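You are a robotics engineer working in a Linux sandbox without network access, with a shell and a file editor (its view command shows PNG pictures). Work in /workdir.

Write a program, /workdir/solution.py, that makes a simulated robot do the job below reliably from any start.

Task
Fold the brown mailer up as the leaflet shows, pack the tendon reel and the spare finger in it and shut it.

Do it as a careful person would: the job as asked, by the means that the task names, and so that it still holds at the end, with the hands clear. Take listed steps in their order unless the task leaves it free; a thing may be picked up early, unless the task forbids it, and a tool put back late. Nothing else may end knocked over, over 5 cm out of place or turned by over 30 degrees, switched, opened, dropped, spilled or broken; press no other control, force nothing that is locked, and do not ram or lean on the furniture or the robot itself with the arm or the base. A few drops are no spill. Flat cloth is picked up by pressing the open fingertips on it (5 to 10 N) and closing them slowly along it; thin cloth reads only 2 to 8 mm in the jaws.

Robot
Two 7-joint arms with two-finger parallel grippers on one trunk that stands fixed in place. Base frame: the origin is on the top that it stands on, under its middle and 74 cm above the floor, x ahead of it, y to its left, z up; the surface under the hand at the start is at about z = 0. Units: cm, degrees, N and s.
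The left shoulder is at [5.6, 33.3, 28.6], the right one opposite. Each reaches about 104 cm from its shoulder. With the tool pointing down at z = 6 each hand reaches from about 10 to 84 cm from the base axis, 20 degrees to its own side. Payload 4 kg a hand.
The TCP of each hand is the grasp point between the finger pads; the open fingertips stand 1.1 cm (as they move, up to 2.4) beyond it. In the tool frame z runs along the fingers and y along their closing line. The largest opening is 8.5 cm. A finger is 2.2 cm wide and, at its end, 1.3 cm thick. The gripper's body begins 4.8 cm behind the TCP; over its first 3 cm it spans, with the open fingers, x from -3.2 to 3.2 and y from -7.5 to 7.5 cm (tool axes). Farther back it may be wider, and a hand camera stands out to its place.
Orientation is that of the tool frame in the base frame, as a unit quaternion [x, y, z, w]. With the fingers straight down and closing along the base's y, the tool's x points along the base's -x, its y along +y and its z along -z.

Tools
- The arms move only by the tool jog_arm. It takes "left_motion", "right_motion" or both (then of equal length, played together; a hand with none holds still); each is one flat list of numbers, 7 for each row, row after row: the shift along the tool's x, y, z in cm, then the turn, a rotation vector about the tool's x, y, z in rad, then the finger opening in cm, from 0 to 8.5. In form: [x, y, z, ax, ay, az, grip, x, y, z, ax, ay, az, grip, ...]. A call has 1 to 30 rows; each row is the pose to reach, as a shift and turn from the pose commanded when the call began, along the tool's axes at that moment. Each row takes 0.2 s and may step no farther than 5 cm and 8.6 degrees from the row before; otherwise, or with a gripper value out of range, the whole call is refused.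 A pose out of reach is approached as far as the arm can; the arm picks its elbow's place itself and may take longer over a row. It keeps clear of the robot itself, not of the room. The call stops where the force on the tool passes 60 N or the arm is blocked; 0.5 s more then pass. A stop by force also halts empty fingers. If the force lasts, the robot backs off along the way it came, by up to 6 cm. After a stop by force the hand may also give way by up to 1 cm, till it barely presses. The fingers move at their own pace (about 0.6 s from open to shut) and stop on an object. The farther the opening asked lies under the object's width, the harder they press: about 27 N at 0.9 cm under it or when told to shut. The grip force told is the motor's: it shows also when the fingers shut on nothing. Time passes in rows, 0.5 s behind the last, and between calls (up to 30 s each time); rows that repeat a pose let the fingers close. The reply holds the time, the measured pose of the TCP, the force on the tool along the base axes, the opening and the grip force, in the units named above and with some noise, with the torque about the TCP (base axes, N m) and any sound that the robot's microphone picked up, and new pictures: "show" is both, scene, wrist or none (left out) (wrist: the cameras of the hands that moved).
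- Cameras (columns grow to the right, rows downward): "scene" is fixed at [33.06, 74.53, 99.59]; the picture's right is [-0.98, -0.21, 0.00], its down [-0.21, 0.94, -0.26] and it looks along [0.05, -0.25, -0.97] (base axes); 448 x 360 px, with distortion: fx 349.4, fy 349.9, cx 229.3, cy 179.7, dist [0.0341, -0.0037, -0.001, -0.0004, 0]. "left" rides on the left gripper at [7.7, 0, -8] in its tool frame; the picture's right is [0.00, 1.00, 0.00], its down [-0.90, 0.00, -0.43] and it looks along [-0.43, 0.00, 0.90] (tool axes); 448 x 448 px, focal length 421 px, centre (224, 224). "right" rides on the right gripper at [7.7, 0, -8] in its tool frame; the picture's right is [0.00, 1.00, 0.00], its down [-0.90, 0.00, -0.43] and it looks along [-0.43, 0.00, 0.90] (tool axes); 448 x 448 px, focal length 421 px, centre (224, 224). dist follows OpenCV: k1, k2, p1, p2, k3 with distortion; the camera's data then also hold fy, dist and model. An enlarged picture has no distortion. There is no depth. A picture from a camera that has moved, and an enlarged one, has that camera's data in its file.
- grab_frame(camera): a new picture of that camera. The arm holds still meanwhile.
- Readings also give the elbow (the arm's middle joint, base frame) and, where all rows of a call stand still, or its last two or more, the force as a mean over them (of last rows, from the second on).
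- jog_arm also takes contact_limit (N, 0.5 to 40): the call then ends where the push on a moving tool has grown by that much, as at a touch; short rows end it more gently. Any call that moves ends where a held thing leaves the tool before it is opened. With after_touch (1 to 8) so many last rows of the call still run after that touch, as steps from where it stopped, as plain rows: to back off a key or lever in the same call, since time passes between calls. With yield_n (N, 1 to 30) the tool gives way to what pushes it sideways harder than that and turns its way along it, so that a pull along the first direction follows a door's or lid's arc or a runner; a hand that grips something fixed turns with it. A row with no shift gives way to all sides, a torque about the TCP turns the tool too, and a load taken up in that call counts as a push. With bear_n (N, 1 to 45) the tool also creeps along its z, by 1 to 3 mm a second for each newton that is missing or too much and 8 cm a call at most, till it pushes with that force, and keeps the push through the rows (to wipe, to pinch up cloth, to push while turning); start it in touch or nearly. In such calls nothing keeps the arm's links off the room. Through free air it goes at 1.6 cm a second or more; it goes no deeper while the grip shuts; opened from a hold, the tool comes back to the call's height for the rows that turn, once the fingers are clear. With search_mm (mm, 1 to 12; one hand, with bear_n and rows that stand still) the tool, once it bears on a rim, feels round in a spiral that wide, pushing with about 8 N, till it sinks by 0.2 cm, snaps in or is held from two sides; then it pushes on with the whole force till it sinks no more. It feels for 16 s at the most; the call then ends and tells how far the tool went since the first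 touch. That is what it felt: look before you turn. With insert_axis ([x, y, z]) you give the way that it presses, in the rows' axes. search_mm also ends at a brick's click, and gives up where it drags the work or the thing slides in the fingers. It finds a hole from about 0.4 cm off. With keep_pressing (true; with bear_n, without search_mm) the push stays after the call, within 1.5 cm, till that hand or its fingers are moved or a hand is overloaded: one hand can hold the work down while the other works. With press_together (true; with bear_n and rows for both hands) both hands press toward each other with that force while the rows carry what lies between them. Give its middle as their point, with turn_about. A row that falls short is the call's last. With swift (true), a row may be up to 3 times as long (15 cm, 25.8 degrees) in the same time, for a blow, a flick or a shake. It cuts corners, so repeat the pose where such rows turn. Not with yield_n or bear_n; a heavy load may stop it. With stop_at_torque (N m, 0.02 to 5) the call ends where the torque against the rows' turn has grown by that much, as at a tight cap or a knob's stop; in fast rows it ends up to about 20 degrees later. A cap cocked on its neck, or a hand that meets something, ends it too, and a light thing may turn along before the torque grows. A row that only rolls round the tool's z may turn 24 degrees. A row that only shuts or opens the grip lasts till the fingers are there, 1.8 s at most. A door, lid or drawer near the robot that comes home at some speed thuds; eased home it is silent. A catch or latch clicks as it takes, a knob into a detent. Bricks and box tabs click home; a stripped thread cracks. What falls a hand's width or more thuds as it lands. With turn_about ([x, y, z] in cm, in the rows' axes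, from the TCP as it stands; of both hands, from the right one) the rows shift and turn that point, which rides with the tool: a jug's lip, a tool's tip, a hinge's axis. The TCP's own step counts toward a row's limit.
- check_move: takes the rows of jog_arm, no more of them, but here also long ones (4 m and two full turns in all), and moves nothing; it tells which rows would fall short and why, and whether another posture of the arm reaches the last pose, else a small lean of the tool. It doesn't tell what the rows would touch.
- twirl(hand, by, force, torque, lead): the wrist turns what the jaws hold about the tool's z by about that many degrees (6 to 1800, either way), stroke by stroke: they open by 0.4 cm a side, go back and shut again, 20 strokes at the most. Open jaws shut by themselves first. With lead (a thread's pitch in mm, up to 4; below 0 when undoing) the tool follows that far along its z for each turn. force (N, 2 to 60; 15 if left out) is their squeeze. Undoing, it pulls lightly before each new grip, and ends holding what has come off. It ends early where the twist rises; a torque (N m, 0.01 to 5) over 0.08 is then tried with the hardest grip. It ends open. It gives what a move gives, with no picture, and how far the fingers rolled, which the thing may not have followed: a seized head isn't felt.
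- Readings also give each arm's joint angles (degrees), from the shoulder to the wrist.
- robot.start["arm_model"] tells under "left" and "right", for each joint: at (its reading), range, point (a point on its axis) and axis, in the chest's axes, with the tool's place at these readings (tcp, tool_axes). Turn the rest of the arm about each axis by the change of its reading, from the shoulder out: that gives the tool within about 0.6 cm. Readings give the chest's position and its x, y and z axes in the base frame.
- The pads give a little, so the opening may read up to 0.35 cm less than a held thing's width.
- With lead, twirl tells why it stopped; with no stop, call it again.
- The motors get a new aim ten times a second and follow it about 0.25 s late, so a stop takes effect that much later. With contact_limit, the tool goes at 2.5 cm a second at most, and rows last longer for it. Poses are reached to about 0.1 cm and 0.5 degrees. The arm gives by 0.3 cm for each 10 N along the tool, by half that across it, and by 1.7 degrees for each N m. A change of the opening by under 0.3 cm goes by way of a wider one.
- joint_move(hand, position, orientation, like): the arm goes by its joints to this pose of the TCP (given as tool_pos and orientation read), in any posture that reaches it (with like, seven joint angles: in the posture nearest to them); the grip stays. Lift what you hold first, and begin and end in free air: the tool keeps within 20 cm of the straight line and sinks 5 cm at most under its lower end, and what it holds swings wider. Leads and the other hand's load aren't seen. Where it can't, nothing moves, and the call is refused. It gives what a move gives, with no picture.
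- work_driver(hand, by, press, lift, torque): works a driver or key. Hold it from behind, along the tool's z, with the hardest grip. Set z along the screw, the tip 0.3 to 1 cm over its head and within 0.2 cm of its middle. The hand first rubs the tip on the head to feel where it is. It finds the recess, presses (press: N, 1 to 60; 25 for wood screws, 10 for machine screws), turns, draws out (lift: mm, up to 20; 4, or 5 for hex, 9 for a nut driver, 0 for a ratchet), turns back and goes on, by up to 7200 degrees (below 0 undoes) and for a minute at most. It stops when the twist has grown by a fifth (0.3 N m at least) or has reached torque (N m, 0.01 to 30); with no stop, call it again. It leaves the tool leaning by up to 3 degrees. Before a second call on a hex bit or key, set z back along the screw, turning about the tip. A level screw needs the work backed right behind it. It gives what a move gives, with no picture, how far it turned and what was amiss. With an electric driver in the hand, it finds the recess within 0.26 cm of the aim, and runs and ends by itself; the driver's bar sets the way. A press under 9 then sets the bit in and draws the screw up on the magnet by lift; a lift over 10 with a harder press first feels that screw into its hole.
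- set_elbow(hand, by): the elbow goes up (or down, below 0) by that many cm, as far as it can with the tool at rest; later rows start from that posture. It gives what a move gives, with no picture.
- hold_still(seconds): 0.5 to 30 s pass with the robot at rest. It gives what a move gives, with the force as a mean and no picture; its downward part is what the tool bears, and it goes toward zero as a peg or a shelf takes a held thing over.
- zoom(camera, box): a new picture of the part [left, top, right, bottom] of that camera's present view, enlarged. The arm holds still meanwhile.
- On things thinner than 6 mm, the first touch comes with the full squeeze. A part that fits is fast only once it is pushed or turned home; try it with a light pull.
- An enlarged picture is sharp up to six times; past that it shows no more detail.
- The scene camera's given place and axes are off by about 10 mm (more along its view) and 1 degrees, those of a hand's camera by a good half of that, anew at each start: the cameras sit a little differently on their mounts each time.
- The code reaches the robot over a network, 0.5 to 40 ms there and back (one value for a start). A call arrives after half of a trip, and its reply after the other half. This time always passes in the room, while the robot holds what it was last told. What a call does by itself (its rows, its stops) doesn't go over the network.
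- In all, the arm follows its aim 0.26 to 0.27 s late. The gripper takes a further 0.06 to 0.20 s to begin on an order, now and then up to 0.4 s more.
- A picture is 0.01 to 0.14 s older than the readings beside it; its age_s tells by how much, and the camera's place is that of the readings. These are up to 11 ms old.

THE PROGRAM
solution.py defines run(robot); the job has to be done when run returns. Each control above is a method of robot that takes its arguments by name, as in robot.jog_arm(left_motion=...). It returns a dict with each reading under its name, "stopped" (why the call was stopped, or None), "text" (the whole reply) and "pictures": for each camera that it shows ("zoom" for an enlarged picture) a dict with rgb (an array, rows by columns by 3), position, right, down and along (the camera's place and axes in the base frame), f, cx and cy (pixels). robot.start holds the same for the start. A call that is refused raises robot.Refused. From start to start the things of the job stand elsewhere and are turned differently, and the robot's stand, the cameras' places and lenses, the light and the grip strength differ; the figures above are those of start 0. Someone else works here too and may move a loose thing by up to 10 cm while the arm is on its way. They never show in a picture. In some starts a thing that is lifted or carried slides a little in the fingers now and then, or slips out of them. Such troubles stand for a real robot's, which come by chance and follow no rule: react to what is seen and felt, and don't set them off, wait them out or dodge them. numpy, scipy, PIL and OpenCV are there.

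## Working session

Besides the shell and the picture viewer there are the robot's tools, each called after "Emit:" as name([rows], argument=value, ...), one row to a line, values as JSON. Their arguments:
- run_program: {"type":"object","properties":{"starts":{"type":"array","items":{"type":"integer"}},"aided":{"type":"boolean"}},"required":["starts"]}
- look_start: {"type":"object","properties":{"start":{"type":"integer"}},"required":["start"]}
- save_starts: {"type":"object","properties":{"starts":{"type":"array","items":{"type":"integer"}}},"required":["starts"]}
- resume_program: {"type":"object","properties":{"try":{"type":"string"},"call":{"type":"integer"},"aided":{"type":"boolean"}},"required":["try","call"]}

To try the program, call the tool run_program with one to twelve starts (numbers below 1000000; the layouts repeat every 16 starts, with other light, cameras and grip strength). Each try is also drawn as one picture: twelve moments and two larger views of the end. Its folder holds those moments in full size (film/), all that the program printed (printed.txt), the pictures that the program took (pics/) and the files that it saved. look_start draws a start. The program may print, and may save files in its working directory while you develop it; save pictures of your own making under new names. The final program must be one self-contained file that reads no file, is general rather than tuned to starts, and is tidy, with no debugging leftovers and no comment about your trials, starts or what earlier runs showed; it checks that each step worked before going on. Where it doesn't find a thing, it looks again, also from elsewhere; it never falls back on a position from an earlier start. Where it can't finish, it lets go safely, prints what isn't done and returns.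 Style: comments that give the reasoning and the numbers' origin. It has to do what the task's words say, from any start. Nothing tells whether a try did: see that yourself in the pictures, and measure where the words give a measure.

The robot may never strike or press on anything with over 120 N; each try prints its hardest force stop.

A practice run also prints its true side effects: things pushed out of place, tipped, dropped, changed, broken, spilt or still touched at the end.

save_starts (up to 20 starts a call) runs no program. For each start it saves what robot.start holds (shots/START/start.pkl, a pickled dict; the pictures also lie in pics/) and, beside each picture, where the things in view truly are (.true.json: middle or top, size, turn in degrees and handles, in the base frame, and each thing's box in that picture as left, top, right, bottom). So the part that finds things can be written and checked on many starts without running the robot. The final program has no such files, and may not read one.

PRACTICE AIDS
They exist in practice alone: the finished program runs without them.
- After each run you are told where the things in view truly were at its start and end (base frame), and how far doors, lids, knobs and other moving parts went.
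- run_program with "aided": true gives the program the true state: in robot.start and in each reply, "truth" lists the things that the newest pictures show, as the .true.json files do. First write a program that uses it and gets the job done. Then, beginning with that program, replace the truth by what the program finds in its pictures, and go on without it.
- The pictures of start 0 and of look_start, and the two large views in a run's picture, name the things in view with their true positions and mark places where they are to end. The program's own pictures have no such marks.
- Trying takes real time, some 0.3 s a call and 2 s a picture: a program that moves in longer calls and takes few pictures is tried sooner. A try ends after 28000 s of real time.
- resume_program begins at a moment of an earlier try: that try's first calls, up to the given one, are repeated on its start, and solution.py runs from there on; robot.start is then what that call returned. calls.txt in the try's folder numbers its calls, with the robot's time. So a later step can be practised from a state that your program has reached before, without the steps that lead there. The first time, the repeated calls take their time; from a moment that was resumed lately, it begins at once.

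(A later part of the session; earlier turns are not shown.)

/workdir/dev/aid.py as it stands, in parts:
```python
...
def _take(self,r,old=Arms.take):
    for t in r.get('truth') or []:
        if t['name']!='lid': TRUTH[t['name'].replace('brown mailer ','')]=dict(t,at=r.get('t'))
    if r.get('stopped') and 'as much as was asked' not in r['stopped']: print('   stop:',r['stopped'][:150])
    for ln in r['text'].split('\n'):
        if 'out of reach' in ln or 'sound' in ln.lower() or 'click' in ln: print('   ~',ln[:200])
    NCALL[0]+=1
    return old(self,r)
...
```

Emit:
run_program(starts=[14,2], aided=true)

```text
start 14: the program ran to its end; ended at 56 s after 45 calls; force stops 0; side effects: none; picture: runs/062_start14/film.png
truly, at the start (base frame, cm): brown mailer middle [19.0, -21.0, 0.1], turned 99.0 degrees; tendon reel middle [28.0, -43.8, 0.9], turned 81.0 degrees; brown mailer inside top [18.6, -21.1, 0.3], turned 99.0 degrees; spare finger middle [19.8, -55.6, 1.0], turned -101.0 degrees; lid middle [10.0, -77.0, 27.4], turned 90.0 degrees; silica gel jar middle [10.0, -77.0, 21.9], turned 90.0 degrees; desiccant pot middle [12.0, -89.0, 17.8], turned 90.0 degrees; brown mailer right front ear middle [25.3, -9.2, 0.1], turned to -0.0 degrees (shut 90.0, open 0.0); brown mailer front wall middle [27.1, -19.7, 0.1], turned to 0.0 degrees (shut 90.0, open 0.0); brown mailer right wall top middle [16.7, -6.1, 0.1], turned to -0.0 degrees (shut 90.0, open 0.0); brown mailer right outer wall middle [17.2, -9.4, 0.1], turned to -0.0 degrees (shut 90.0, open 0.0); brown mailer right inner wall middle [16.2, -2.9, 0.1], turned to -0.0 degrees (shut 90.0, open 0.0); brown mailer left front ear middle [28.6, -30.3, 0.1], turned to -0.0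 degrees (shut 90.0, open 0.0); brown mailer right back ear middle [9.5, -11.7, 0.1], turned to 0.0 degrees (shut 90.0, open 0.0); brown mailer back wall middle [11.0, -22.3, 0.1], turned to -0.0 degrees (shut 90.0, open 0.0); brown mailer left outer wall middle [20.9, -32.6, 0.1], turned to -0.0 degrees (shut 90.0, open 0.0)
truly, at the end (base frame, cm): brown mailer middle [19.0, -21.0, 0.1], turned 99.0 degrees; tendon reel middle [28.0, -43.8, 0.9], turned 81.0 degrees; brown mailer inside top [18.6, -21.1, 0.3], turned 99.0 degrees; spare finger middle [19.8, -55.6, 1.0], turned -101.0 degrees; brown mailer left inner wall middle [21.9, -39.1, 0.1], turned to -0.0 degrees (shut 90.0, open 0.0); brown mailer left wall top middle [21.4, -35.9, 0.1], turned to -0.0 degrees (shut 90.0, open 0.0); brown mailer left outer wall middle [20.9, -32.6, 0.1], turned to -0.0 degrees (shut 90.0, open 0.0); brown mailer left back ear middle [12.8, -32.8, 0.1], turned to 0.0 degrees (shut 90.0, open 0.0); brown mailer left front ear middle [28.6, -30.3, 0.1], turned to -0.0 degrees (shut 90.0, open 0.0); desiccant pot middle [12.0, -89.0, 17.8], turned 90.0 degrees; brown mailer back wall middle [11.0, -22.3, 0.1], turned to -0.0 degrees (shut 90.0, open 0.0); brown mailer right front ear middle [25.3, -9.2, 0.1], turned to -0.0 degrees (shut 90.0, open 0.0); brown mailer front wall middle [27.1, -19.7, 0.1], turned to 0.0 degrees (shut 90.0, open 0.0); brown mailer lid middle [3.1, -23.5, 0.1], turned to -0.0 degrees (shut 90.0, open 0.0); brown mailer right inner wall middle [16.2, -2.9, 0.1], turned to -0.0 degrees (shut 90.0, open 0.0); brown mailer right wall top middle [16.7, -6.1, 0.1], turned to -0.0 degrees (shut 90.0, open 0.0)
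truly, parts that move: brown mailer right front ear turns from 90 (shut) to 0 (open) degrees: -0 at the start, -0 to -0 on the way, -0 at the end; brown mailer front wall turns from 90 (shut) to 0 (open) degrees: 0 at the start, 0 to 0 on the way, 0 at the end; brown mailer right wall top turns from 90 (shut) to 0 (open) degrees: -0 at the start, -0 to -0 on the way, -0 at the end; brown mailer right outer wall turns from 90 (shut) to 0 (open) degrees: -0 at the start, -0 to -0 on the way, -0 at the end; brown mailer right inner wall turns from 90 (shut) to 0 (open) degrees: -0 at the start, -0 to -0 on the way, -0 at the end; brown mailer left front ear turns from 90 (shut) to 0 (open) degrees: -0 at the start, -0 to -0 on the way, -0 at the end; brown mailer right back ear turns from 90 (shut) to 0 (open) degrees: 0 at the start, 0 to 0 on the way, 0 at the end; brown mailer back wall turns from 90 (shut) to 0 (open) degrees: -0 at the start, -0 to -0 on the way, -0 at the end
left [ -61.32   44.     44.      0.      0.   -118.57] True
right [ -64.98   28.     44.      0.      0.   -115.02] True
None None None None None None None None None None None None t 22.9 34.77558374404907
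   ~ right hand out of reach, approached as far as the arm can: row 1
   elbow right [  5.8  -23.64  69.6 ] [-3.14, -25.04, 68.88]
   ~ left hand out of reach, approached as far as the arm can: row 1
   elbow left [16.97 23.13 67.99] [12.68, 17.34, 66.79]
   ~ right hand out of reach, approached as far as the arm can: row 1
   elbow right [ -1.84 -40.51  69.24] [-3.93, -38.09, 69.35]
   ~ right hand out of reach, approached as far as the arm can: row 1
   elbow right [  6.94 -47.23  68.17] [-0.54, -46.83, 67.69]
tendon reel 40.0 [ 28.  -43.8  81. ]
spare finger 40.0 [  19.8  -55.6 -101. ]
t 56.5 67.05216550827026

start 2: the program crashed; ended at 6 s after 6 calls; force stops 0; side effects: none; picture: runs/062_start2/film.png
truly, at the start (base frame, cm): brown mailer middle [27.5, 43.4, 0.1], turned -108.0 degrees; tendon reel middle [49.2, 59.3, 0.9], turned 172.0 degrees; brown mailer inside top [27.9, 43.3, 0.3], turned -108.0 degrees; spare finger middle [38.3, 64.7, 1.0], turned -44.0 degrees; brown mailer back wall middle [35.3, 40.9, 0.1], turned to -0.0 degrees (shut 90.0, open 0.0); leaflet middle [57.6, 15.3, 13.3], turned -138.0 degrees; brown mailer left back ear middle [38.4, 51.0, 0.1], turned to 0.0 degrees (shut 90.0, open 0.0); brown mailer lid middle [42.9, 38.4, 0.1], turned to -0.0 degrees (shut 90.0, open 0.0); brown mailer left lid wing middle [46.0, 47.8, 0.1], turned to 0.0 degrees (shut 90.0, open 0.0); brown mailer left outer wall middle [31.2, 54.6, 0.1], turned to -0.0 degrees (shut 90.0, open 0.0); brown mailer left wall top middle [32.2, 57.7, 0.1], turned to -0.0 degrees (shut 90.0, open 0.0); brown mailer tuck flap middle [50.2, 36.0, 0.1], turned to -0.0 degrees (shut 90.0, open 0.0); brown mailer right back ear middle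 [31.8, 30.8, 0.1], turned to 0.0 degrees (shut 90.0, open 0.0); brown mailer right lid wing middle [39.8, 28.9, 0.1], turned to 0.0 degrees (shut 90.0, open 0.0); brown mailer left inner wall middle [33.2, 60.8, 0.1], turned to -0.0 degrees (shut 90.0, open 0.0); brown mailer front wall middle [19.8, 45.9, 0.1], turned to 0.0 degrees (shut 90.0, open 0.0)
truly, at the end (base frame, cm): brown mailer middle [27.5, 43.4, 0.1], turned -108.0 degrees; tendon reel middle [49.2, 59.3, 0.9], turned 172.0 degrees; brown mailer inside top [27.9, 43.3, 0.3], turned -108.0 degrees; spare finger middle [38.3, 64.7, 1.0], turned -44.0 degrees; brown mailer back wall middle [35.3, 40.9, 0.1], turned to -0.0 degrees (shut 90.0, open 0.0); brown mailer right back ear middle [31.8, 30.8, 0.1], turned to 0.0 degrees (shut 90.0, open 0.0); brown mailer lid middle [42.9, 38.4, 0.1], turned to -0.0 degrees (shut 90.0, open 0.0)
truly, parts that move: brown mailer back wall turns from 90 (shut) to 0 (open) degrees: -0 at the start, -0 to -0 on the way, -0 at the end; brown mailer left back ear turns from 90 (shut) to 0 (open) degrees: 0 at the start, 0 to 0 on the way, 0 at the end; brown mailer lid turns from 90 (shut) to 0 (open) degrees: -0 at the start, -0 to -0 on the way, -0 at the end; brown mailer left lid wing turns from 90 (shut) to 0 (open) degrees: 0 at the start, 0 to 0 on the way, 0 at the end; brown mailer left outer wall turns from 90 (shut) to 0 (open) degrees: -0 at the start, -0 to -0 on the way, -0 at the end; brown mailer left wall top turns from 90 (shut) to 0 (open) degrees: -0 at the start, -0 to -0 on the way, -0 at the end; brown mailer tuck flap turns from 90 (shut) to 0 (open) degrees: -0 at the start, -0 to -0 on the way, -0 at the end; brown mailer right back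 ear turns from 90 (shut) to 0 (open) degrees: 0 at the start, 0 to 0 on the way, 0 at the end
left [  6.25  28.    44.     0.     0.   173.75] True
right [ 60.13  44.    44.     0.     0.   119.87] True
Traceback (most recent call last):
  File "solution.py", line 1699, in run
    print(arms.move(h,[Pose(*p) for p in zip(*from_polar(h,way,OPEN))],swing=23.5),end=' '); now=roll; grab(h,'ring')
          ~~~~~~~~~^^^^^^^^^^^^^^^^^^^^^^^^^^^^^^^^^^^^^^^^^^^^^^^^^^^^^^^^^^^^^^^
  File "solution.py", line 1200, in move
    reading = self.take(self.robot.jog_arm(**{f'{hand}_motion': motion}, **options))
                        ~~~~~~~~~~~~~~~~~~^^^^^^^^^^^^^^^^^^^^^^^^^^^^^^^^^^^^^^^^^
Refused: row 1 steps farther than a row can; nothing moved
```

```bash
cd /workdir; ls runs | tail -4
```

```text
060_start2
061_start14
062_start14
062_start2
```

```bash
cd /workdir && sed -i "s/,swing=23.5)/)/" dev/m8.py && sed -i "s/^            print('   elbow'.*#dev$//" src/d_arms.py && sed -i "s/if 'out of reach' in ln or 'sound'/if ('out of reach' in ln and 'row 1' != ln[-5:]) or 'sound'/" dev/aid.py && ./build dev/m8.py
```

```text
(no output)
```

Emit:
run_program(starts=[0,1,2,3,4,5,6,7], aided=true)

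```text
start 0: the program ran to its end; ended at 55 s after 41 calls; force stops 0; side effects: none; picture: runs/063_start0/film.png
truly, at the start (base frame, cm): brown mailer middle [23.5, 43.9, 0.1], turned -108.0 degrees; tendon reel middle [57.8, 48.8, 0.9], turned 62.0 degrees; brown mailer inside top [23.8, 43.8, 0.3], turned -108.0 degrees; spare finger middle [43.0, 64.9, 1.0], turned -116.0 degrees; brown mailer left inner wall middle [29.2, 61.3, 0.1], turned to -0.0 degrees (shut 90.0, open 0.0); brown mailer left wall top middle [28.2, 58.2, 0.1], turned to -0.0 degrees (shut 90.0, open 0.0); brown mailer left front ear middle [19.2, 56.6, 0.1], turned to -0.0 degrees (shut 90.0, open 0.0); brown mailer left outer wall middle [27.2, 55.1, 0.1], turned to -0.0 degrees (shut 90.0, open 0.0); leaflet middle [61.1, 22.2, 13.3], turned -132.0 degrees; brown mailer right lid wing middle [35.7, 29.4, 0.1], turned to 0.0 degrees (shut 90.0, open 0.0); brown mailer left back ear middle [34.4, 51.5, 0.1], turned to 0.0 degrees (shut 90.0, open 0.0); brown mailer right back ear middle [27.7, 31.3, 0.1], turned to 0.0 degrees (shut 90.0, open 0.0); brown mailer front wall middle [15.8, 46.5, 0.1], turned to 0.0 degrees (shut 90.0, open 0.0); brown mailer right inner wall middle [17.7, 26.6, 0.1], turned to -0.0 degrees (shut 90.0, open 0.0); brown mailer right wall top middle [18.7, 29.6, 0.1], turned to -0.0 degrees (shut 90.0, open 0.0); brown mailer right outer wall middle [19.7, 32.8, 0.1], turned to -0.0 degrees (shut 90.0, open 0.0)
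truly, at the end (base frame, cm): brown mailer middle [23.5, 43.9, 0.1], turned -108.0 degrees; tendon reel middle [57.8, 48.8, 0.9], turned 62.0 degrees; brown mailer inside top [23.8, 43.8, 0.3], turned -108.0 degrees; spare finger middle [43.0, 64.9, 1.0], turned -116.0 degrees; brown mailer left inner wall middle [29.2, 61.3, 0.1], turned to -0.0 degrees (shut 90.0, open 0.0); brown mailer left wall top middle [28.2, 58.2, 0.1], turned to -0.0 degrees (shut 90.0, open 0.0); brown mailer left back ear middle [34.4, 51.5, 0.1], turned to 0.0 degrees (shut 90.0, open 0.0); brown mailer left lid wing middle [42.0, 48.3, 0.1], turned to 0.0 degrees (shut 90.0, open 0.0); brown mailer left outer wall middle [27.2, 55.1, 0.1], turned to -0.0 degrees (shut 90.0, open 0.0); silica gel jar middle [68.6, 75.7, 21.9], turned -135.0 degrees; lid middle [68.6, 75.7, 27.4], turned -135.0 degrees; brown mailer left front ear middle [19.2, 56.6, 0.1], turned to -0.0 degrees (shut 90.0, open 0.0); brown mailer back wall middle [31.2, 41.3, 0.1], turned to -0.0 degrees (shut 90.0, open 0.0); brown mailer lid middle [38.8, 38.8, 0.1], turned to -0.0 degrees (shut 90.0, open 0.0); brown mailer tuck flap middle [46.1, 36.4, 0.1], turned to -0.0 degrees (shut 90.0, open 0.0); brown mailer front wall middle [15.8, 46.5, 0.1], turned to 0.0 degrees (shut 90.0, open 0.0)
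truly, parts that move: brown mailer left inner wall turns from 90 (shut) to 0 (open) degrees: -0 at the start, -0 to -0 on the way, -0 at the end; brown mailer left wall top turns from 90 (shut) to 0 (open) degrees: -0 at the start, -0 to -0 on the way, -0 at the end; brown mailer left front ear turns from 90 (shut) to 0 (open) degrees: -0 at the start, -0 to -0 on the way, -0 at the end; brown mailer left outer wall turns from 90 (shut) to 0 (open) degrees: -0 at the start, -0 to -0 on the way, -0 at the end; brown mailer right lid wing turns from 90 (shut) to 0 (open) degrees: 0 at the start, 0 to 0 on the way, 0 at the end; brown mailer left back ear turns from 90 (shut) to 0 (open) degrees: 0 at the start, 0 to 0 on the way, 0 at the end; brown mailer right back ear turns from 90 (shut) to 0 (open) degrees: 0 at the start, 0 to 0 on the way, 0 at the end; brown mailer front wall turns from 90 (shut) to 0 (open) degrees: 0 at the start, 0 to 0 on the way, 0 at the end
left [ 67.62  38.01  44.     0.     0.   112.38] True
right [ 58.56  44.    44.     0.     0.   121.44] True
None None None None None None None None None None None None t 32.4 40.14796686172485
tendon reel 80.0 [57.8 48.8 62. ]
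spare finger 100.0 [  43.    64.9 -116. ]
t 55.1 62.85905599594116

start 1: the program ran to its end; ended at 53 s after 41 calls; force stops 0; side effects: none; picture: runs/063_start1/film.png
truly, at the start (base frame, cm): brown mailer middle [24.4, 38.9, 0.1], turned -125.0 degrees; tendon reel middle [54.5, 49.3, 0.9], turned 73.0 degrees; brown mailer inside top [24.7, 38.7, 0.3], turned -125.0 degrees; spare finger middle [43.5, 65.4, 1.0], turned -147.0 degrees; lid middle [68.6, 75.7, 27.4], turned -135.0 degrees; silica gel jar middle [68.6, 75.7, 21.9], turned -135.0 degrees; leaflet middle [57.0, 15.4, 13.3], turned -140.0 degrees; brown mailer left inner wall middle [34.9, 53.9, 0.1], turned to -0.0 degrees (shut 90.0, open 0.0); brown mailer left wall top middle [33.0, 51.3, 0.1], turned to -0.0 degrees (shut 90.0, open 0.0); brown mailer left outer wall middle [31.1, 48.5, 0.1], turned to -0.0 degrees (shut 90.0, open 0.0); brown mailer right lid wing middle [31.9, 21.5, 0.1], turned to 0.0 degrees (shut 90.0, open 0.0); brown mailer left front ear middle [24.0, 52.2, 0.1], turned to -0.0 degrees (shut 90.0, open 0.0); brown mailer left back ear middle [37.0, 43.1, 0.1], turned to 0.0 degrees (shut 90.0, open 0.0); brown mailer tuck flap middle [43.9, 25.2, 0.1], turned to -0.0 degrees (shut 90.0, open 0.0); brown mailer right back ear middle [24.8, 25.6, 0.1], turned to 0.0 degrees (shut 90.0, open 0.0); brown mailer lid middle [37.6, 29.6, 0.1], turned to -0.0 degrees (shut 90.0, open 0.0)
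truly, at the end (base frame, cm): brown mailer middle [24.4, 38.9, 0.1], turned -125.0 degrees; tendon reel middle [54.5, 49.3, 0.9], turned 73.0 degrees; brown mailer inside top [24.7, 38.7, 0.3], turned -125.0 degrees; spare finger middle [43.5, 65.4, 1.0], turned -147.0 degrees; brown mailer left inner wall middle [34.9, 53.9, 0.1], turned to -0.0 degrees (shut 90.0, open 0.0); brown mailer left wall top middle [33.0, 51.3, 0.1], turned to -0.0 degrees (shut 90.0, open 0.0); silica gel jar middle [68.6, 75.7, 21.9], turned -135.0 degrees; brown mailer left outer wall middle [31.1, 48.5, 0.1], turned to -0.0 degrees (shut 90.0, open 0.0); lid middle [68.6, 75.7, 27.4], turned -135.0 degrees; brown mailer left front ear middle [24.0, 52.2, 0.1], turned to -0.0 degrees (shut 90.0, open 0.0); brown mailer left back ear middle [37.0, 43.1, 0.1], turned to 0.0 degrees (shut 90.0, open 0.0); brown mailer left lid wing middle [43.4, 37.8, 0.1], turned to 0.0 degrees (shut 90.0, open 0.0); brown mailer front wall middle [17.7, 43.6, 0.1], turned to 0.0 degrees (shut 90.0, open 0.0); brown mailer back wall middle [31.1, 34.2, 0.1], turned to -0.0 degrees (shut 90.0, open 0.0); brown mailer lid middle [37.6, 29.6, 0.1], turned to -0.0 degrees (shut 90.0, open 0.0); brown mailer tuck flap middle [43.9, 25.2, 0.1], turned to -0.0 degrees (shut 90.0, open 0.0)
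truly, parts that move: brown mailer left inner wall turns from 90 (shut) to 0 (open) degrees: -0 at the start, -0 to -0 on the way, -0 at the end; brown mailer left wall top turns from 90 (shut) to 0 (open) degrees: -0 at the start, -0 to -0 on the way, -0 at the end; brown mailer left outer wall turns from 90 (shut) to 0 (open) degrees: -0 at the start, -0 to -0 on the way, -0 at the end; brown mailer right lid wing turns from 90 (shut) to 0 (open) degrees: 0 at the start, 0 to 0 on the way, 0 at the end; brown mailer left front ear turns from 90 (shut) to 0 (open) degrees: -0 at the start, -0 to -0 on the way, -0 at the end; brown mailer left back ear turns from 90 (shut) to 0 (open) degrees: 0 at the start, 0 to 0 on the way, 0 at the end; brown mailer tuck flap turns from 90 (shut) to 0 (open) degrees: -0 at the start, -0 to -0 on the way, -0 at the end; brown mailer right back ear turns from 90 (shut) to 0 (open) degrees: 0 at the start, 0 to 0 on the way, 0 at the end
left [ 33.47  37.6   44.     0.     0.   146.53] True
right [ 61.65  44.    44.     0.     0.   118.35] True
None None None None None None None None None None None None t 31.0 36.8972864151001
tendon reel 80.0 [54.5 49.3 73. ]
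spare finger 100.0 [  43.5   65.4 -147. ]
t 52.6 57.00222134590149

start 2: the program ran to its end; ended at 52 s after 41 calls; force stops 0; side effects: none; picture: runs/063_start2/film.png
truly, at the start (base frame, cm): brown mailer middle [27.5, 43.4, 0.1], turned -108.0 degrees; tendon reel middle [49.2, 59.3, 0.9], turned 172.0 degrees; brown mailer inside top [27.9, 43.3, 0.3], turned -108.0 degrees; spare finger middle [38.3, 64.7, 1.0], turned -44.0 degrees; brown mailer back wall middle [35.3, 40.9, 0.1], turned to -0.0 degrees (shut 90.0, open 0.0); leaflet middle [57.6, 15.3, 13.3], turned -138.0 degrees; brown mailer left back ear middle [38.4, 51.0, 0.1], turned to 0.0 degrees (shut 90.0, open 0.0); brown mailer lid middle [42.9, 38.4, 0.1], turned to -0.0 degrees (shut 90.0, open 0.0); brown mailer left lid wing middle [46.0, 47.8, 0.1], turned to 0.0 degrees (shut 90.0, open 0.0); brown mailer left outer wall middle [31.2, 54.6, 0.1], turned to -0.0 degrees (shut 90.0, open 0.0); brown mailer left wall top middle [32.2, 57.7, 0.1], turned to -0.0 degrees (shut 90.0, open 0.0); brown mailer tuck flap middle [50.2, 36.0, 0.1], turned to -0.0 degrees (shut 90.0, open 0.0); brown mailer right back ear middle [31.8, 30.8, 0.1], turned to 0.0 degrees (shut 90.0, open 0.0); brown mailer right lid wing middle [39.8, 28.9, 0.1], turned to 0.0 degrees (shut 90.0, open 0.0); brown mailer left inner wall middle [33.2, 60.8, 0.1], turned to -0.0 degrees (shut 90.0, open 0.0); brown mailer front wall middle [19.8, 45.9, 0.1], turned to 0.0 degrees (shut 90.0, open 0.0)
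truly, at the end (base frame, cm): brown mailer middle [27.5, 43.4, 0.1], turned -108.0 degrees; tendon reel middle [49.2, 59.3, 0.9], turned 172.0 degrees; brown mailer inside top [27.9, 43.3, 0.3], turned -108.0 degrees; spare finger middle [38.3, 64.7, 1.0], turned -44.0 degrees; brown mailer left inner wall middle [33.2, 60.8, 0.1], turned to -0.0 degrees (shut 90.0, open 0.0); brown mailer left wall top middle [32.2, 57.7, 0.1], turned to -0.0 degrees (shut 90.0, open 0.0); brown mailer left outer wall middle [31.2, 54.6, 0.1], turned to -0.0 degrees (shut 90.0, open 0.0); brown mailer left back ear middle [38.4, 51.0, 0.1], turned to 0.0 degrees (shut 90.0, open 0.0); brown mailer left front ear middle [23.2, 56.0, 0.1], turned to -0.0 degrees (shut 90.0, open 0.0); brown mailer left lid wing middle [46.0, 47.8, 0.1], turned to 0.0 degrees (shut 90.0, open 0.0); brown mailer back wall middle [35.3, 40.9, 0.1], turned to -0.0 degrees (shut 90.0, open 0.0); brown mailer front wall middle [19.8, 45.9, 0.1], turned to 0.0 degrees (shut 90.0, open 0.0); silica gel jar middle [68.6, 75.7, 21.9], turned -135.0 degrees; brown mailer lid middle [42.9, 38.4, 0.1], turned to -0.0 degrees (shut 90.0, open 0.0); lid middle [68.6, 75.7, 27.4], turned -135.0 degrees; brown mailer tuck flap middle [50.2, 36.0, 0.1], turned to -0.0 degrees (shut 90.0, open 0.0)
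truly, parts that move: brown mailer back wall turns from 90 (shut) to 0 (open) degrees: -0 at the start, -0 to -0 on the way, -0 at the end; brown mailer left back ear turns from 90 (shut) to 0 (open) degrees: 0 at the start, 0 to 0 on the way, 0 at the end; brown mailer lid turns from 90 (shut) to 0 (open) degrees: -0 at the start, -0 to -0 on the way, -0 at the end; brown mailer left lid wing turns from 90 (shut) to 0 (open) degrees: 0 at the start, 0 to 0 on the way, 0 at the end; brown mailer left outer wall turns from 90 (shut) to 0 (open) degrees: -0 at the start, -0 to -0 on the way, -0 at the end; brown mailer left wall top turns from 90 (shut) to 0 (open) degrees: -0 at the start, -0 to -0 on the way, -0 at the end; brown mailer tuck flap turns from 90 (shut) to 0 (open) degrees: -0 at the start, -0 to -0 on the way, -0 at the end; brown mailer right back ear turns from 90 (shut) to 0 (open) degrees: 0 at the start, 0 to 0 on the way, 0 at the end
left [  6.25  28.    44.     0.     0.   173.75] True
right [ 60.13  44.    44.     0.     0.   119.87] True
None None None None None None None None None None None None t 32.2 40.014139890670776
tendon reel 100.0 [ 49.2  59.3 172. ]
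spare finger 119.99999999999999 [ 38.3  64.7 -44. ]
t 52.0 59.93095111846924

start 3: the program ran to its end; ended at 50 s after 39 calls; force stops 0; side effects: none; picture: runs/063_start3/film.png
truly, at the start (base frame, cm): brown mailer middle [27.3, 42.4, 0.1], turned -99.0 degrees; tendon reel middle [54.5, 58.3, 0.9], turned -154.0 degrees; brown mailer inside top [27.7, 42.3, 0.3], turned -99.0 degrees; spare finger middle [38.5, 62.0, 1.0], turned 118.0 degrees; brown mailer left lid wing middle [44.8, 49.8, 0.1], turned to 0.0 degrees (shut 90.0, open 0.0); brown mailer left back ear middle [36.8, 51.7, 0.1], turned to 0.0 degrees (shut 90.0, open 0.0); brown mailer left inner wall middle [30.0, 60.5, 0.1], turned to -0.0 degrees (shut 90.0, open 0.0); silica gel jar middle [68.6, 75.7, 21.9], turned -135.0 degrees; lid middle [68.6, 75.7, 27.4], turned -135.0 degrees; brown mailer left wall top middle [29.5, 57.3, 0.1], turned to -0.0 degrees (shut 90.0, open 0.0); brown mailer left outer wall middle [29.0, 54.0, 0.1], turned to -0.0 degrees (shut 90.0, open 0.0); brown mailer lid middle [43.2, 40.0, 0.1], turned to -0.0 degrees (shut 90.0, open 0.0); brown mailer back wall middle [35.3, 41.2, 0.1], turned to -0.0 degrees (shut 90.0, open 0.0); brown mailer tuck flap middle [50.8, 38.8, 0.1], turned to -0.0 degrees (shut 90.0, open 0.0); leaflet middle [56.8, 19.4, 13.3], turned -128.0 degrees; brown mailer left front ear middle [21.0, 54.1, 0.1], turned to -0.0 degrees (shut 90.0, open 0.0)
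truly, at the end (base frame, cm): brown mailer middle [27.3, 42.4, 0.1], turned -99.0 degrees; tendon reel middle [54.5, 58.3, 0.9], turned -154.0 degrees; brown mailer inside top [27.7, 42.3, 0.3], turned -99.0 degrees; spare finger middle [38.5, 62.0, 1.0], turned 118.0 degrees; brown mailer left inner wall middle [30.0, 60.5, 0.1], turned to -0.0 degrees (shut 90.0, open 0.0); brown mailer left wall top middle [29.5, 57.3, 0.1], turned to -0.0 degrees (shut 90.0, open 0.0); brown mailer left back ear middle [36.8, 51.7, 0.1], turned to 0.0 degrees (shut 90.0, open 0.0); brown mailer left outer wall middle [29.0, 54.0, 0.1], turned to -0.0 degrees (shut 90.0, open 0.0); brown mailer left lid wing middle [44.8, 49.8, 0.1], turned to 0.0 degrees (shut 90.0, open 0.0); brown mailer left front ear middle [21.0, 54.1, 0.1], turned to -0.0 degrees (shut 90.0, open 0.0); brown mailer back wall middle [35.3, 41.2, 0.1], turned to -0.0 degrees (shut 90.0, open 0.0); brown mailer lid middle [43.2, 40.0, 0.1], turned to -0.0 degrees (shut 90.0, open 0.0); brown mailer front wall middle [19.2, 43.6, 0.1], turned to 0.0 degrees (shut 90.0, open 0.0); brown mailer tuck flap middle [50.8, 38.8, 0.1], turned to -0.0 degrees (shut 90.0, open 0.0); silica gel jar middle [68.6, 75.7, 21.9], turned -135.0 degrees; lid middle [68.6, 75.7, 27.4], turned -135.0 degrees
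truly, parts that move: brown mailer left lid wing turns from 90 (shut) to 0 (open) degrees: 0 at the start, 0 to 0 on the way, 0 at the end; brown mailer left back ear turns from 90 (shut) to 0 (open) degrees: 0 at the start, 0 to 0 on the way, 0 at the end; brown mailer left inner wall turns from 90 (shut) to 0 (open) degrees: -0 at the start, -0 to -0 on the way, -0 at the end; brown mailer left wall top turns from 90 (shut) to 0 (open) degrees: -0 at the start, -0 to -0 on the way, -0 at the end; brown mailer left outer wall turns from 90 (shut) to 0 (open) degrees: -0 at the start, -0 to -0 on the way, -0 at the end; brown mailer lid turns from 90 (shut) to 0 (open) degrees: -0 at the start, -0 to -0 on the way, -0 at the end; brown mailer back wall turns from 90 (shut) to 0 (open) degrees: -0 at the start, -0 to -0 on the way, -0 at the end; brown mailer tuck flap turns from 90 (shut) to 0 (open) degrees: -0 at the start, -0 to -0 on the way, -0 at the end
left [ 27.56  39.26  44.     0.     0.   152.44] True
right [ 61.82  44.    44.     0.     0.   118.18] True
None None None None None None None None None None None None t 32.4 37.103273153305054
tendon reel 100.0 [  54.5   58.3 -154. ]
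spare finger 119.99999999999999 [ 38.5  62.  118. ]
t 50.1 55.30455040931702

start 4: the program ran to its end; ended at 50 s after 39 calls; force stops 0; side effects: none; picture: runs/063_start4/film.png
truly, at the start (base frame, cm): brown mailer middle [29.5, 40.4, 0.1], turned 173.0 degrees; tendon reel middle [62.4, 61.5, 0.9], turned -93.0 degrees; brown mailer inside top [29.4, 40.0, 0.3], turned 173.0 degrees; spare finger middle [40.8, 59.9, 1.0], turned 36.0 degrees; brown mailer tuck flap middle [26.6, 16.7, 0.1], turned to -0.0 degrees (shut 90.0, open 0.0); brown mailer left lid wing middle [37.4, 23.1, 0.1], turned to 0.0 degrees (shut 90.0, open 0.0); brown mailer lid middle [27.5, 24.3, 0.1], turned to -0.0 degrees (shut 90.0, open 0.0); brown mailer left front ear middle [41.0, 47.0, 0.1], turned to -0.0 degrees (shut 90.0, open 0.0); brown mailer left back ear middle [39.1, 31.1, 0.1], turned to 0.0 degrees (shut 90.0, open 0.0); brown mailer front wall middle [30.4, 48.4, 0.1], turned to 0.0 degrees (shut 90.0, open 0.0); brown mailer left outer wall middle [41.1, 38.9, 0.1], turned to -0.0 degrees (shut 90.0, open 0.0); brown mailer left wall top middle [44.4, 38.6, 0.1], turned to -0.0 degrees (shut 90.0, open 0.0); brown mailer back wall middle [28.5, 32.3, 0.1], turned to -0.0 degrees (shut 90.0, open 0.0); brown mailer left inner wall middle [47.6, 38.2, 0.1], turned to -0.0 degrees (shut 90.0, open 0.0); brown mailer right lid wing middle [17.6, 25.5, 0.1], turned to 0.0 degrees (shut 90.0, open 0.0); brown mailer right front ear middle [19.8, 49.6, 0.1], turned to -0.0 degrees (shut 90.0, open 0.0)
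truly, at the end (base frame, cm): brown mailer middle [29.5, 40.4, 0.1], turned 173.0 degrees; tendon reel middle [62.4, 61.5, 0.9], turned -93.0 degrees; brown mailer inside top [29.4, 40.0, 0.3], turned 173.0 degrees; spare finger middle [40.8, 59.9, 1.0], turned 36.0 degrees; brown mailer left front ear middle [41.0, 47.0, 0.1], turned to -0.0 degrees (shut 90.0, open 0.0); brown mailer front wall middle [30.4, 48.4, 0.1], turned to 0.0 degrees (shut 90.0, open 0.0); brown mailer left outer wall middle [41.1, 38.9, 0.1], turned to -0.0 degrees (shut 90.0, open 0.0); brown mailer left wall top middle [44.4, 38.6, 0.1], turned to -0.0 degrees (shut 90.0, open 0.0); brown mailer right front ear middle [19.8, 49.6, 0.1], turned to -0.0 degrees (shut 90.0, open 0.0); brown mailer left inner wall middle [47.6, 38.2, 0.1], turned to -0.0 degrees (shut 90.0, open 0.0); brown mailer right outer wall middle [17.8, 41.8, 0.1], turned to -0.0 degrees (shut 90.0, open 0.0); brown mailer left back ear middle [39.1, 31.1, 0.1], turned to 0.0 degrees (shut 90.0, open 0.0); brown mailer back wall middle [28.5, 32.3, 0.1], turned to -0.0 degrees (shut 90.0, open 0.0); brown mailer right wall top middle [14.5, 42.2, 0.1], turned to -0.0 degrees (shut 90.0, open 0.0); brown mailer right inner wall middle [11.3, 42.6, 0.1], turned to -0.0 degrees (shut 90.0, open 0.0); brown mailer right back ear middle [17.9, 33.7, 0.1], turned to 0.0 degrees (shut 90.0, open 0.0)
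truly, parts that move: brown mailer tuck flap turns from 90 (shut) to 0 (open) degrees: -0 at the start, -0 to -0 on the way, -0 at the end; brown mailer left lid wing turns from 90 (shut) to 0 (open) degrees: 0 at the start, 0 to 0 on the way, 0 at the end; brown mailer lid turns from 90 (shut) to 0 (open) degrees: -0 at the start, -0 to -0 on the way, -0 at the end; brown mailer left front ear turns from 90 (shut) to 0 (open) degrees: -0 at the start, -0 to -0 on the way, -0 at the end; brown mailer left back ear turns from 90 (shut) to 0 (open) degrees: 0 at the start, 0 to 0 on the way, 0 at the end; brown mailer front wall turns from 90 (shut) to 0 (open) degrees: 0 at the start, 0 to 0 on the way, 0 at the end; brown mailer left outer wall turns from 90 (shut) to 0 (open) degrees: -0 at the start, -0 to -0 on the way, -0 at the end; brown mailer left wall top turns from 90 (shut) to 0 (open) degrees: -0 at the start, -0 to -0 on the way, -0 at the end
left [ 22.72  35.66  44.     0.     0.   157.28] True
right [ 63.73  44.    44.     0.     0.   116.27] True
None None None None None None None None None None None None t 31.7 36.447131872177124
tendon reel 80.0 [ 62.4  61.5 -93. ]
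spare finger 100.0 [40.8 59.9 36. ]
t 50.3 55.01257944107056

start 5: the program ran to its end; ended at 50 s after 40 calls; force stops 0; side effects: none; picture: runs/063_start5/film.png
truly, at the start (base frame, cm): brown mailer middle [28.1, 37.4, 0.1], turned 152.0 degrees; tendon reel middle [47.4, 46.3, 0.9], turned 112.0 degrees; spare finger middle [35.7, 58.2, 1.0], turned -154.0 degrees; silica gel jar middle [61.5, 68.6, 21.9], turned -135.0 degrees; lid middle [61.5, 68.6, 27.4], turned -135.0 degrees; leaflet middle [45.4, 5.0, 13.3], turned -139.0 degrees; desiccant pot middle [68.6, 78.5, 17.8], turned -135.0 degrees; brown mailer front wall middle [31.9, 44.5, 0.1], turned to 0.0 degrees (shut 90.0, open 0.0); brown mailer right front ear middle [22.4, 49.4, 0.1], turned to -0.0 degrees (shut 90.0, open 0.0); brown mailer left outer wall middle [38.5, 31.9, 0.1], turned to -0.0 degrees (shut 90.0, open 0.0); brown mailer left lid wing middle [29.3, 18.4, 0.1], turned to 0.0 degrees (shut 90.0, open 0.0); brown mailer left wall top middle [41.4, 30.3, 0.1], turned to -0.0 degrees (shut 90.0, open 0.0); brown mailer left inner wall middle [44.3, 28.8, 0.1], turned to -0.0 degrees (shut 90.0, open 0.0); brown mailer left back ear middle [33.8, 25.3, 0.1], turned to 0.0 degrees (shut 90.0, open 0.0); brown mailer right outer wall middle [17.7, 42.8, 0.1], turned to -0.0 degrees (shut 90.0, open 0.0); brown mailer tuck flap middle [17.0, 16.3, 0.1], turned to -0.0 degrees (shut 90.0, open 0.0)
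truly, at the end (base frame, cm): brown mailer middle [28.1, 37.4, 0.1], turned 152.0 degrees; tendon reel middle [47.4, 46.3, 0.9], turned 112.0 degrees; brown mailer inside top [27.9, 37.0, 0.3], turned 152.0 degrees; spare finger middle [35.7, 58.2, 1.0], turned -154.0 degrees; brown mailer front wall middle [31.9, 44.5, 0.1], turned to 0.0 degrees (shut 90.0, open 0.0); brown mailer right front ear middle [22.4, 49.4, 0.1], turned to -0.0 degrees (shut 90.0, open 0.0); brown mailer left front ear middle [41.3, 39.5, 0.1], turned to -0.0 degrees (shut 90.0, open 0.0); silica gel jar middle [61.5, 68.6, 21.9], turned -135.0 degrees; brown mailer right outer wall middle [17.7, 42.8, 0.1], turned to -0.0 degrees (shut 90.0, open 0.0); brown mailer right wall top middle [14.8, 44.4, 0.1], turned to -0.0 degrees (shut 90.0, open 0.0); brown mailer right inner wall middle [11.9, 45.9, 0.1], turned to -0.0 degrees (shut 90.0, open 0.0); brown mailer left outer wall middle [38.5, 31.9, 0.1], turned to -0.0 degrees (shut 90.0, open 0.0); brown mailer left wall top middle [41.4, 30.3, 0.1], turned to -0.0 degrees (shut 90.0, open 0.0); brown mailer back wall middle [24.3, 30.1, 0.1], turned to -0.0 degrees (shut 90.0, open 0.0); brown mailer right back ear middle [14.9, 35.3, 0.1], turned to 0.0 degrees (shut 90.0, open 0.0); brown mailer left inner wall middle [44.3, 28.8, 0.1], turned to -0.0 degrees (shut 90.0, open 0.0)
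truly, parts that move: brown mailer front wall turns from 90 (shut) to 0 (open) degrees: 0 at the start, 0 to 0 on the way, 0 at the end; brown mailer right front ear turns from 90 (shut) to 0 (open) degrees: -0 at the start, -0 to -0 on the way, -0 at the end; brown mailer left outer wall turns from 90 (shut) to 0 (open) degrees: -0 at the start, -0 to -0 on the way, -0 at the end; brown mailer left lid wing turns from 90 (shut) to 0 (open) degrees: 0 at the start, 0 to 0 on the way, 0 at the end; brown mailer left wall top turns from 90 (shut) to 0 (open) degrees: -0 at the start, -0 to -0 on the way, -0 at the end; brown mailer left inner wall turns from 90 (shut) to 0 (open) degrees: -0 at the start, -0 to -0 on the way, -0 at the end; brown mailer left back ear turns from 90 (shut) to 0 (open) degrees: 0 at the start, 0 to 0 on the way, 0 at the end; brown mailer right outer wall turns from 90 (shut) to 0 (open) degrees: -0 at the start, -0 to -0 on the way, -0 at the end
left [ 26.27  39.66  44.     0.     0.   153.73] True
right [ 61.07  44.    44.     0.     0.   118.93] True
None None None None None None None None None None None None t 31.1 37.24771785736084
tendon reel 100.0 [ 47.4  46.3 112. ]
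spare finger 119.99999999999999 [  35.7   58.2 -154. ]
t 50.0 55.94902062416077

start 6: the program ran to its end; ended at 52 s after 41 calls; force stops 0; side effects: none; picture: runs/063_start6/film.png
truly, at the start (base frame, cm): brown mailer middle [28.7, 44.7, 0.1], turned -84.0 degrees; tendon reel middle [58.1, 48.9, 0.9], turned -175.0 degrees; brown mailer inside top [29.1, 44.7, 0.3], turned -84.0 degrees; spare finger middle [49.9, 63.7, 1.0], turned -88.0 degrees; leaflet middle [53.2, 13.4, 13.3], turned -126.0 degrees; brown mailer back wall middle [36.9, 45.5, 0.1], turned to -0.0 degrees (shut 90.0, open 0.0); brown mailer left back ear middle [35.6, 56.1, 0.1], turned to 0.0 degrees (shut 90.0, open 0.0); brown mailer lid middle [44.8, 46.3, 0.1], turned to -0.0 degrees (shut 90.0, open 0.0); brown mailer left lid wing middle [43.9, 56.2, 0.1], turned to 0.0 degrees (shut 90.0, open 0.0); brown mailer left outer wall middle [27.6, 56.4, 0.1], turned to -0.0 degrees (shut 90.0, open 0.0); brown mailer right back ear middle [37.7, 34.8, 0.1], turned to 0.0 degrees (shut 90.0, open 0.0); brown mailer left wall top middle [27.2, 59.6, 0.1], turned to -0.0 degrees (shut 90.0, open 0.0); brown mailer tuck flap middle [52.4, 47.0, 0.1], turned to -0.0 degrees (shut 90.0, open 0.0); brown mailer right lid wing middle [45.9, 36.4, 0.1], turned to 0.0 degrees (shut 90.0, open 0.0); brown mailer right inner wall middle [30.5, 26.5, 0.1], turned to -0.0 degrees (shut 90.0, open 0.0); brown mailer left inner wall middle [26.9, 62.9, 0.1], turned to -0.0 degrees (shut 90.0, open 0.0)
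truly, at the end (base frame, cm): brown mailer middle [28.7, 44.7, 0.1], turned -84.0 degrees; tendon reel middle [58.1, 48.9, 0.9], turned -175.0 degrees; brown mailer inside top [29.1, 44.7, 0.3], turned -84.0 degrees; spare finger middle [49.9, 63.7, 1.0], turned -88.0 degrees; brown mailer left lid wing middle [43.9, 56.2, 0.1], turned to 0.0 degrees (shut 90.0, open 0.0); lid middle [68.6, 75.7, 27.4], turned -135.0 degrees; brown mailer left back ear middle [35.6, 56.1, 0.1], turned to 0.0 degrees (shut 90.0, open 0.0); brown mailer tuck flap middle [52.4, 47.0, 0.1], turned to -0.0 degrees (shut 90.0, open 0.0); brown mailer lid middle [44.8, 46.3, 0.1], turned to -0.0 degrees (shut 90.0, open 0.0); brown mailer left inner wall middle [26.9, 62.9, 0.1], turned to -0.0 degrees (shut 90.0, open 0.0); brown mailer left wall top middle [27.2, 59.6, 0.1], turned to -0.0 degrees (shut 90.0, open 0.0); brown mailer back wall middle [36.9, 45.5, 0.1], turned to -0.0 degrees (shut 90.0, open 0.0); brown mailer left outer wall middle [27.6, 56.4, 0.1], turned to -0.0 degrees (shut 90.0, open 0.0); desiccant pot middle [75.7, 85.6, 17.8], turned -135.0 degrees; brown mailer right lid wing middle [45.9, 36.4, 0.1], turned to 0.0 degrees (shut 90.0, open 0.0); brown mailer left front ear middle [19.7, 54.5, 0.1], turned to -0.0 degrees (shut 90.0, open 0.0)
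truly, parts that move: brown mailer back wall turns from 90 (shut) to 0 (open) degrees: -0 at the start, -0 to -0 on the way, -0 at the end; brown mailer left back ear turns from 90 (shut) to 0 (open) degrees: 0 at the start, 0 to 0 on the way, 0 at the end; brown mailer lid turns from 90 (shut) to 0 (open) degrees: -0 at the start, -0 to -0 on the way, -0 at the end; brown mailer left lid wing turns from 90 (shut) to 0 (open) degrees: 0 at the start, 0 to 0 on the way, 0 at the end; brown mailer left outer wall turns from 90 (shut) to 0 (open) degrees: -0 at the start, -0 to -0 on the way, -0 at the end; brown mailer right back ear turns from 90 (shut) to 0 (open) degrees: 0 at the start, 0 to 0 on the way, 0 at the end; brown mailer left wall top turns from 90 (shut) to 0 (open) degrees: -0 at the start, -0 to -0 on the way, -0 at the end; brown mailer tuck flap turns from 90 (shut) to 0 (open) degrees: -0 at the start, -0 to -0 on the way, -0 at the end
left [ 13.92  28.39  44.     0.     0.   166.08] True
right [ 61.17  44.    44.     0.     0.   118.83] True
None None None None None None None None None None None None t 32.1 39.79853653907776
tendon reel 80.0 [  58.1   48.9 -175. ]
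spare finger 80.0 [ 49.9  63.7 -88. ]
t 52.4 59.19111442565918

start 7: the program ran to its end; ended at 51 s after 41 calls; force stops 0; side effects: none; picture: runs/063_start7/film.png
truly, at the start (base frame, cm): brown mailer middle [27.7, 42.6, 0.1], turned -152.0 degrees; tendon reel middle [55.9, 53.7, 0.9], turned -5.0 degrees; brown mailer inside top [27.9, 42.2, 0.3], turned -152.0 degrees; spare finger middle [44.3, 64.1, 1.0], turned 22.0 degrees; brown mailer left inner wall middle [43.9, 51.1, 0.1], turned to -0.0 degrees (shut 90.0, open 0.0); brown mailer left front ear middle [33.4, 54.6, 0.1], turned to -0.0 degrees (shut 90.0, open 0.0); brown mailer left wall top middle [41.0, 49.6, 0.1], turned to -0.0 degrees (shut 90.0, open 0.0); brown mailer left outer wall middle [38.1, 48.1, 0.1], turned to -0.0 degrees (shut 90.0, open 0.0); leaflet middle [58.0, 20.4, 13.3], turned -123.0 degrees; brown mailer tuck flap middle [38.8, 21.5, 0.1], turned to -0.0 degrees (shut 90.0, open 0.0); brown mailer left back ear middle [40.8, 40.5, 0.1], turned to 0.0 degrees (shut 90.0, open 0.0); brown mailer front wall middle [23.9, 49.8, 0.1], turned to 0.0 degrees (shut 90.0, open 0.0); brown mailer right lid wing middle [26.4, 23.6, 0.1], turned to 0.0 degrees (shut 90.0, open 0.0); brown mailer lid middle [35.2, 28.3, 0.1], turned to -0.0 degrees (shut 90.0, open 0.0); brown mailer back wall middle [31.5, 35.4, 0.1], turned to -0.0 degrees (shut 90.0, open 0.0); brown mailer left lid wing middle [44.0, 32.9, 0.1], turned to 0.0 degrees (shut 90.0, open 0.0)
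truly, at the end (base frame, cm): brown mailer middle [27.7, 42.6, 0.1], turned -152.0 degrees; tendon reel middle [55.9, 53.7, 0.9], turned -5.0 degrees; brown mailer inside top [27.9, 42.2, 0.3], turned -152.0 degrees; spare finger middle [44.3, 64.1, 1.0], turned 22.0 degrees; brown mailer left inner wall middle [43.9, 51.1, 0.1], turned to -0.0 degrees (shut 90.0, open 0.0); brown mailer left front ear middle [33.4, 54.6, 0.1], turned to -0.0 degrees (shut 90.0, open 0.0); brown mailer left wall top middle [41.0, 49.6, 0.1], turned to -0.0 degrees (shut 90.0, open 0.0); brown mailer left outer wall middle [38.1, 48.1, 0.1], turned to -0.0 degrees (shut 90.0, open 0.0); brown mailer left back ear middle [40.8, 40.5, 0.1], turned to 0.0 degrees (shut 90.0, open 0.0); brown mailer front wall middle [23.9, 49.8, 0.1], turned to 0.0 degrees (shut 90.0, open 0.0); brown mailer back wall middle [31.5, 35.4, 0.1], turned to -0.0 degrees (shut 90.0, open 0.0); brown mailer left lid wing middle [44.0, 32.9, 0.1], turned to 0.0 degrees (shut 90.0, open 0.0); brown mailer right front ear middle [14.5, 44.7, 0.1], turned to -0.0 degrees (shut 90.0, open 0.0); brown mailer lid middle [35.2, 28.3, 0.1], turned to -0.0 degrees (shut 90.0, open 0.0); brown mailer right outer wall middle [17.3, 37.1, 0.1], turned to -0.0 degrees (shut 90.0, open 0.0); brown mailer right back ear middle [22.0, 30.6, 0.1], turned to 0.0 degrees (shut 90.0, open 0.0)
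truly, parts that move: brown mailer left inner wall turns from 90 (shut) to 0 (open) degrees: -0 at the start, -0 to -0 on the way, -0 at the end; brown mailer left front ear turns from 90 (shut) to 0 (open) degrees: -0 at the start, -0 to -0 on the way, -0 at the end; brown mailer left wall top turns from 90 (shut) to 0 (open) degrees: -0 at the start, -0 to -0 on the way, -0 at the end; brown mailer left outer wall turns from 90 (shut) to 0 (open) degrees: -0 at the start, -0 to -0 on the way, -0 at the end; brown mailer tuck flap turns from 90 (shut) to 0 (open) degrees: -0 at the start, -0 to -0 on the way, -0 at the end; brown mailer left back ear turns from 90 (shut) to 0 (open) degrees: 0 at the start, 0 to 0 on the way, 0 at the end; brown mailer front wall turns from 90 (shut) to 0 (open) degrees: 0 at the start, 0 to 0 on the way, 0 at the end; brown mailer right lid wing turns from 90 (shut) to 0 (open) degrees: 0 at the start, 0 to 0 on the way, 0 at the end
left [ 31.25  38.22  44.     0.     0.   148.75] True
right [ 60.97  44.    44.     0.     0.   119.03] True
None None None None None None None None None None None None t 31.4 39.77974557876587
tendon reel 100.0 [55.9 53.7 -5. ]
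spare finger 119.99999999999999 [44.3 64.1 22. ]
t 50.9 59.558130741119385
```

```bash
cd /workdir; ls runs | tail -9
```

```text
062_start2
063_start0
063_start1
063_start2
063_start3
063_start4
063_start5
063_start6
063_start7
```

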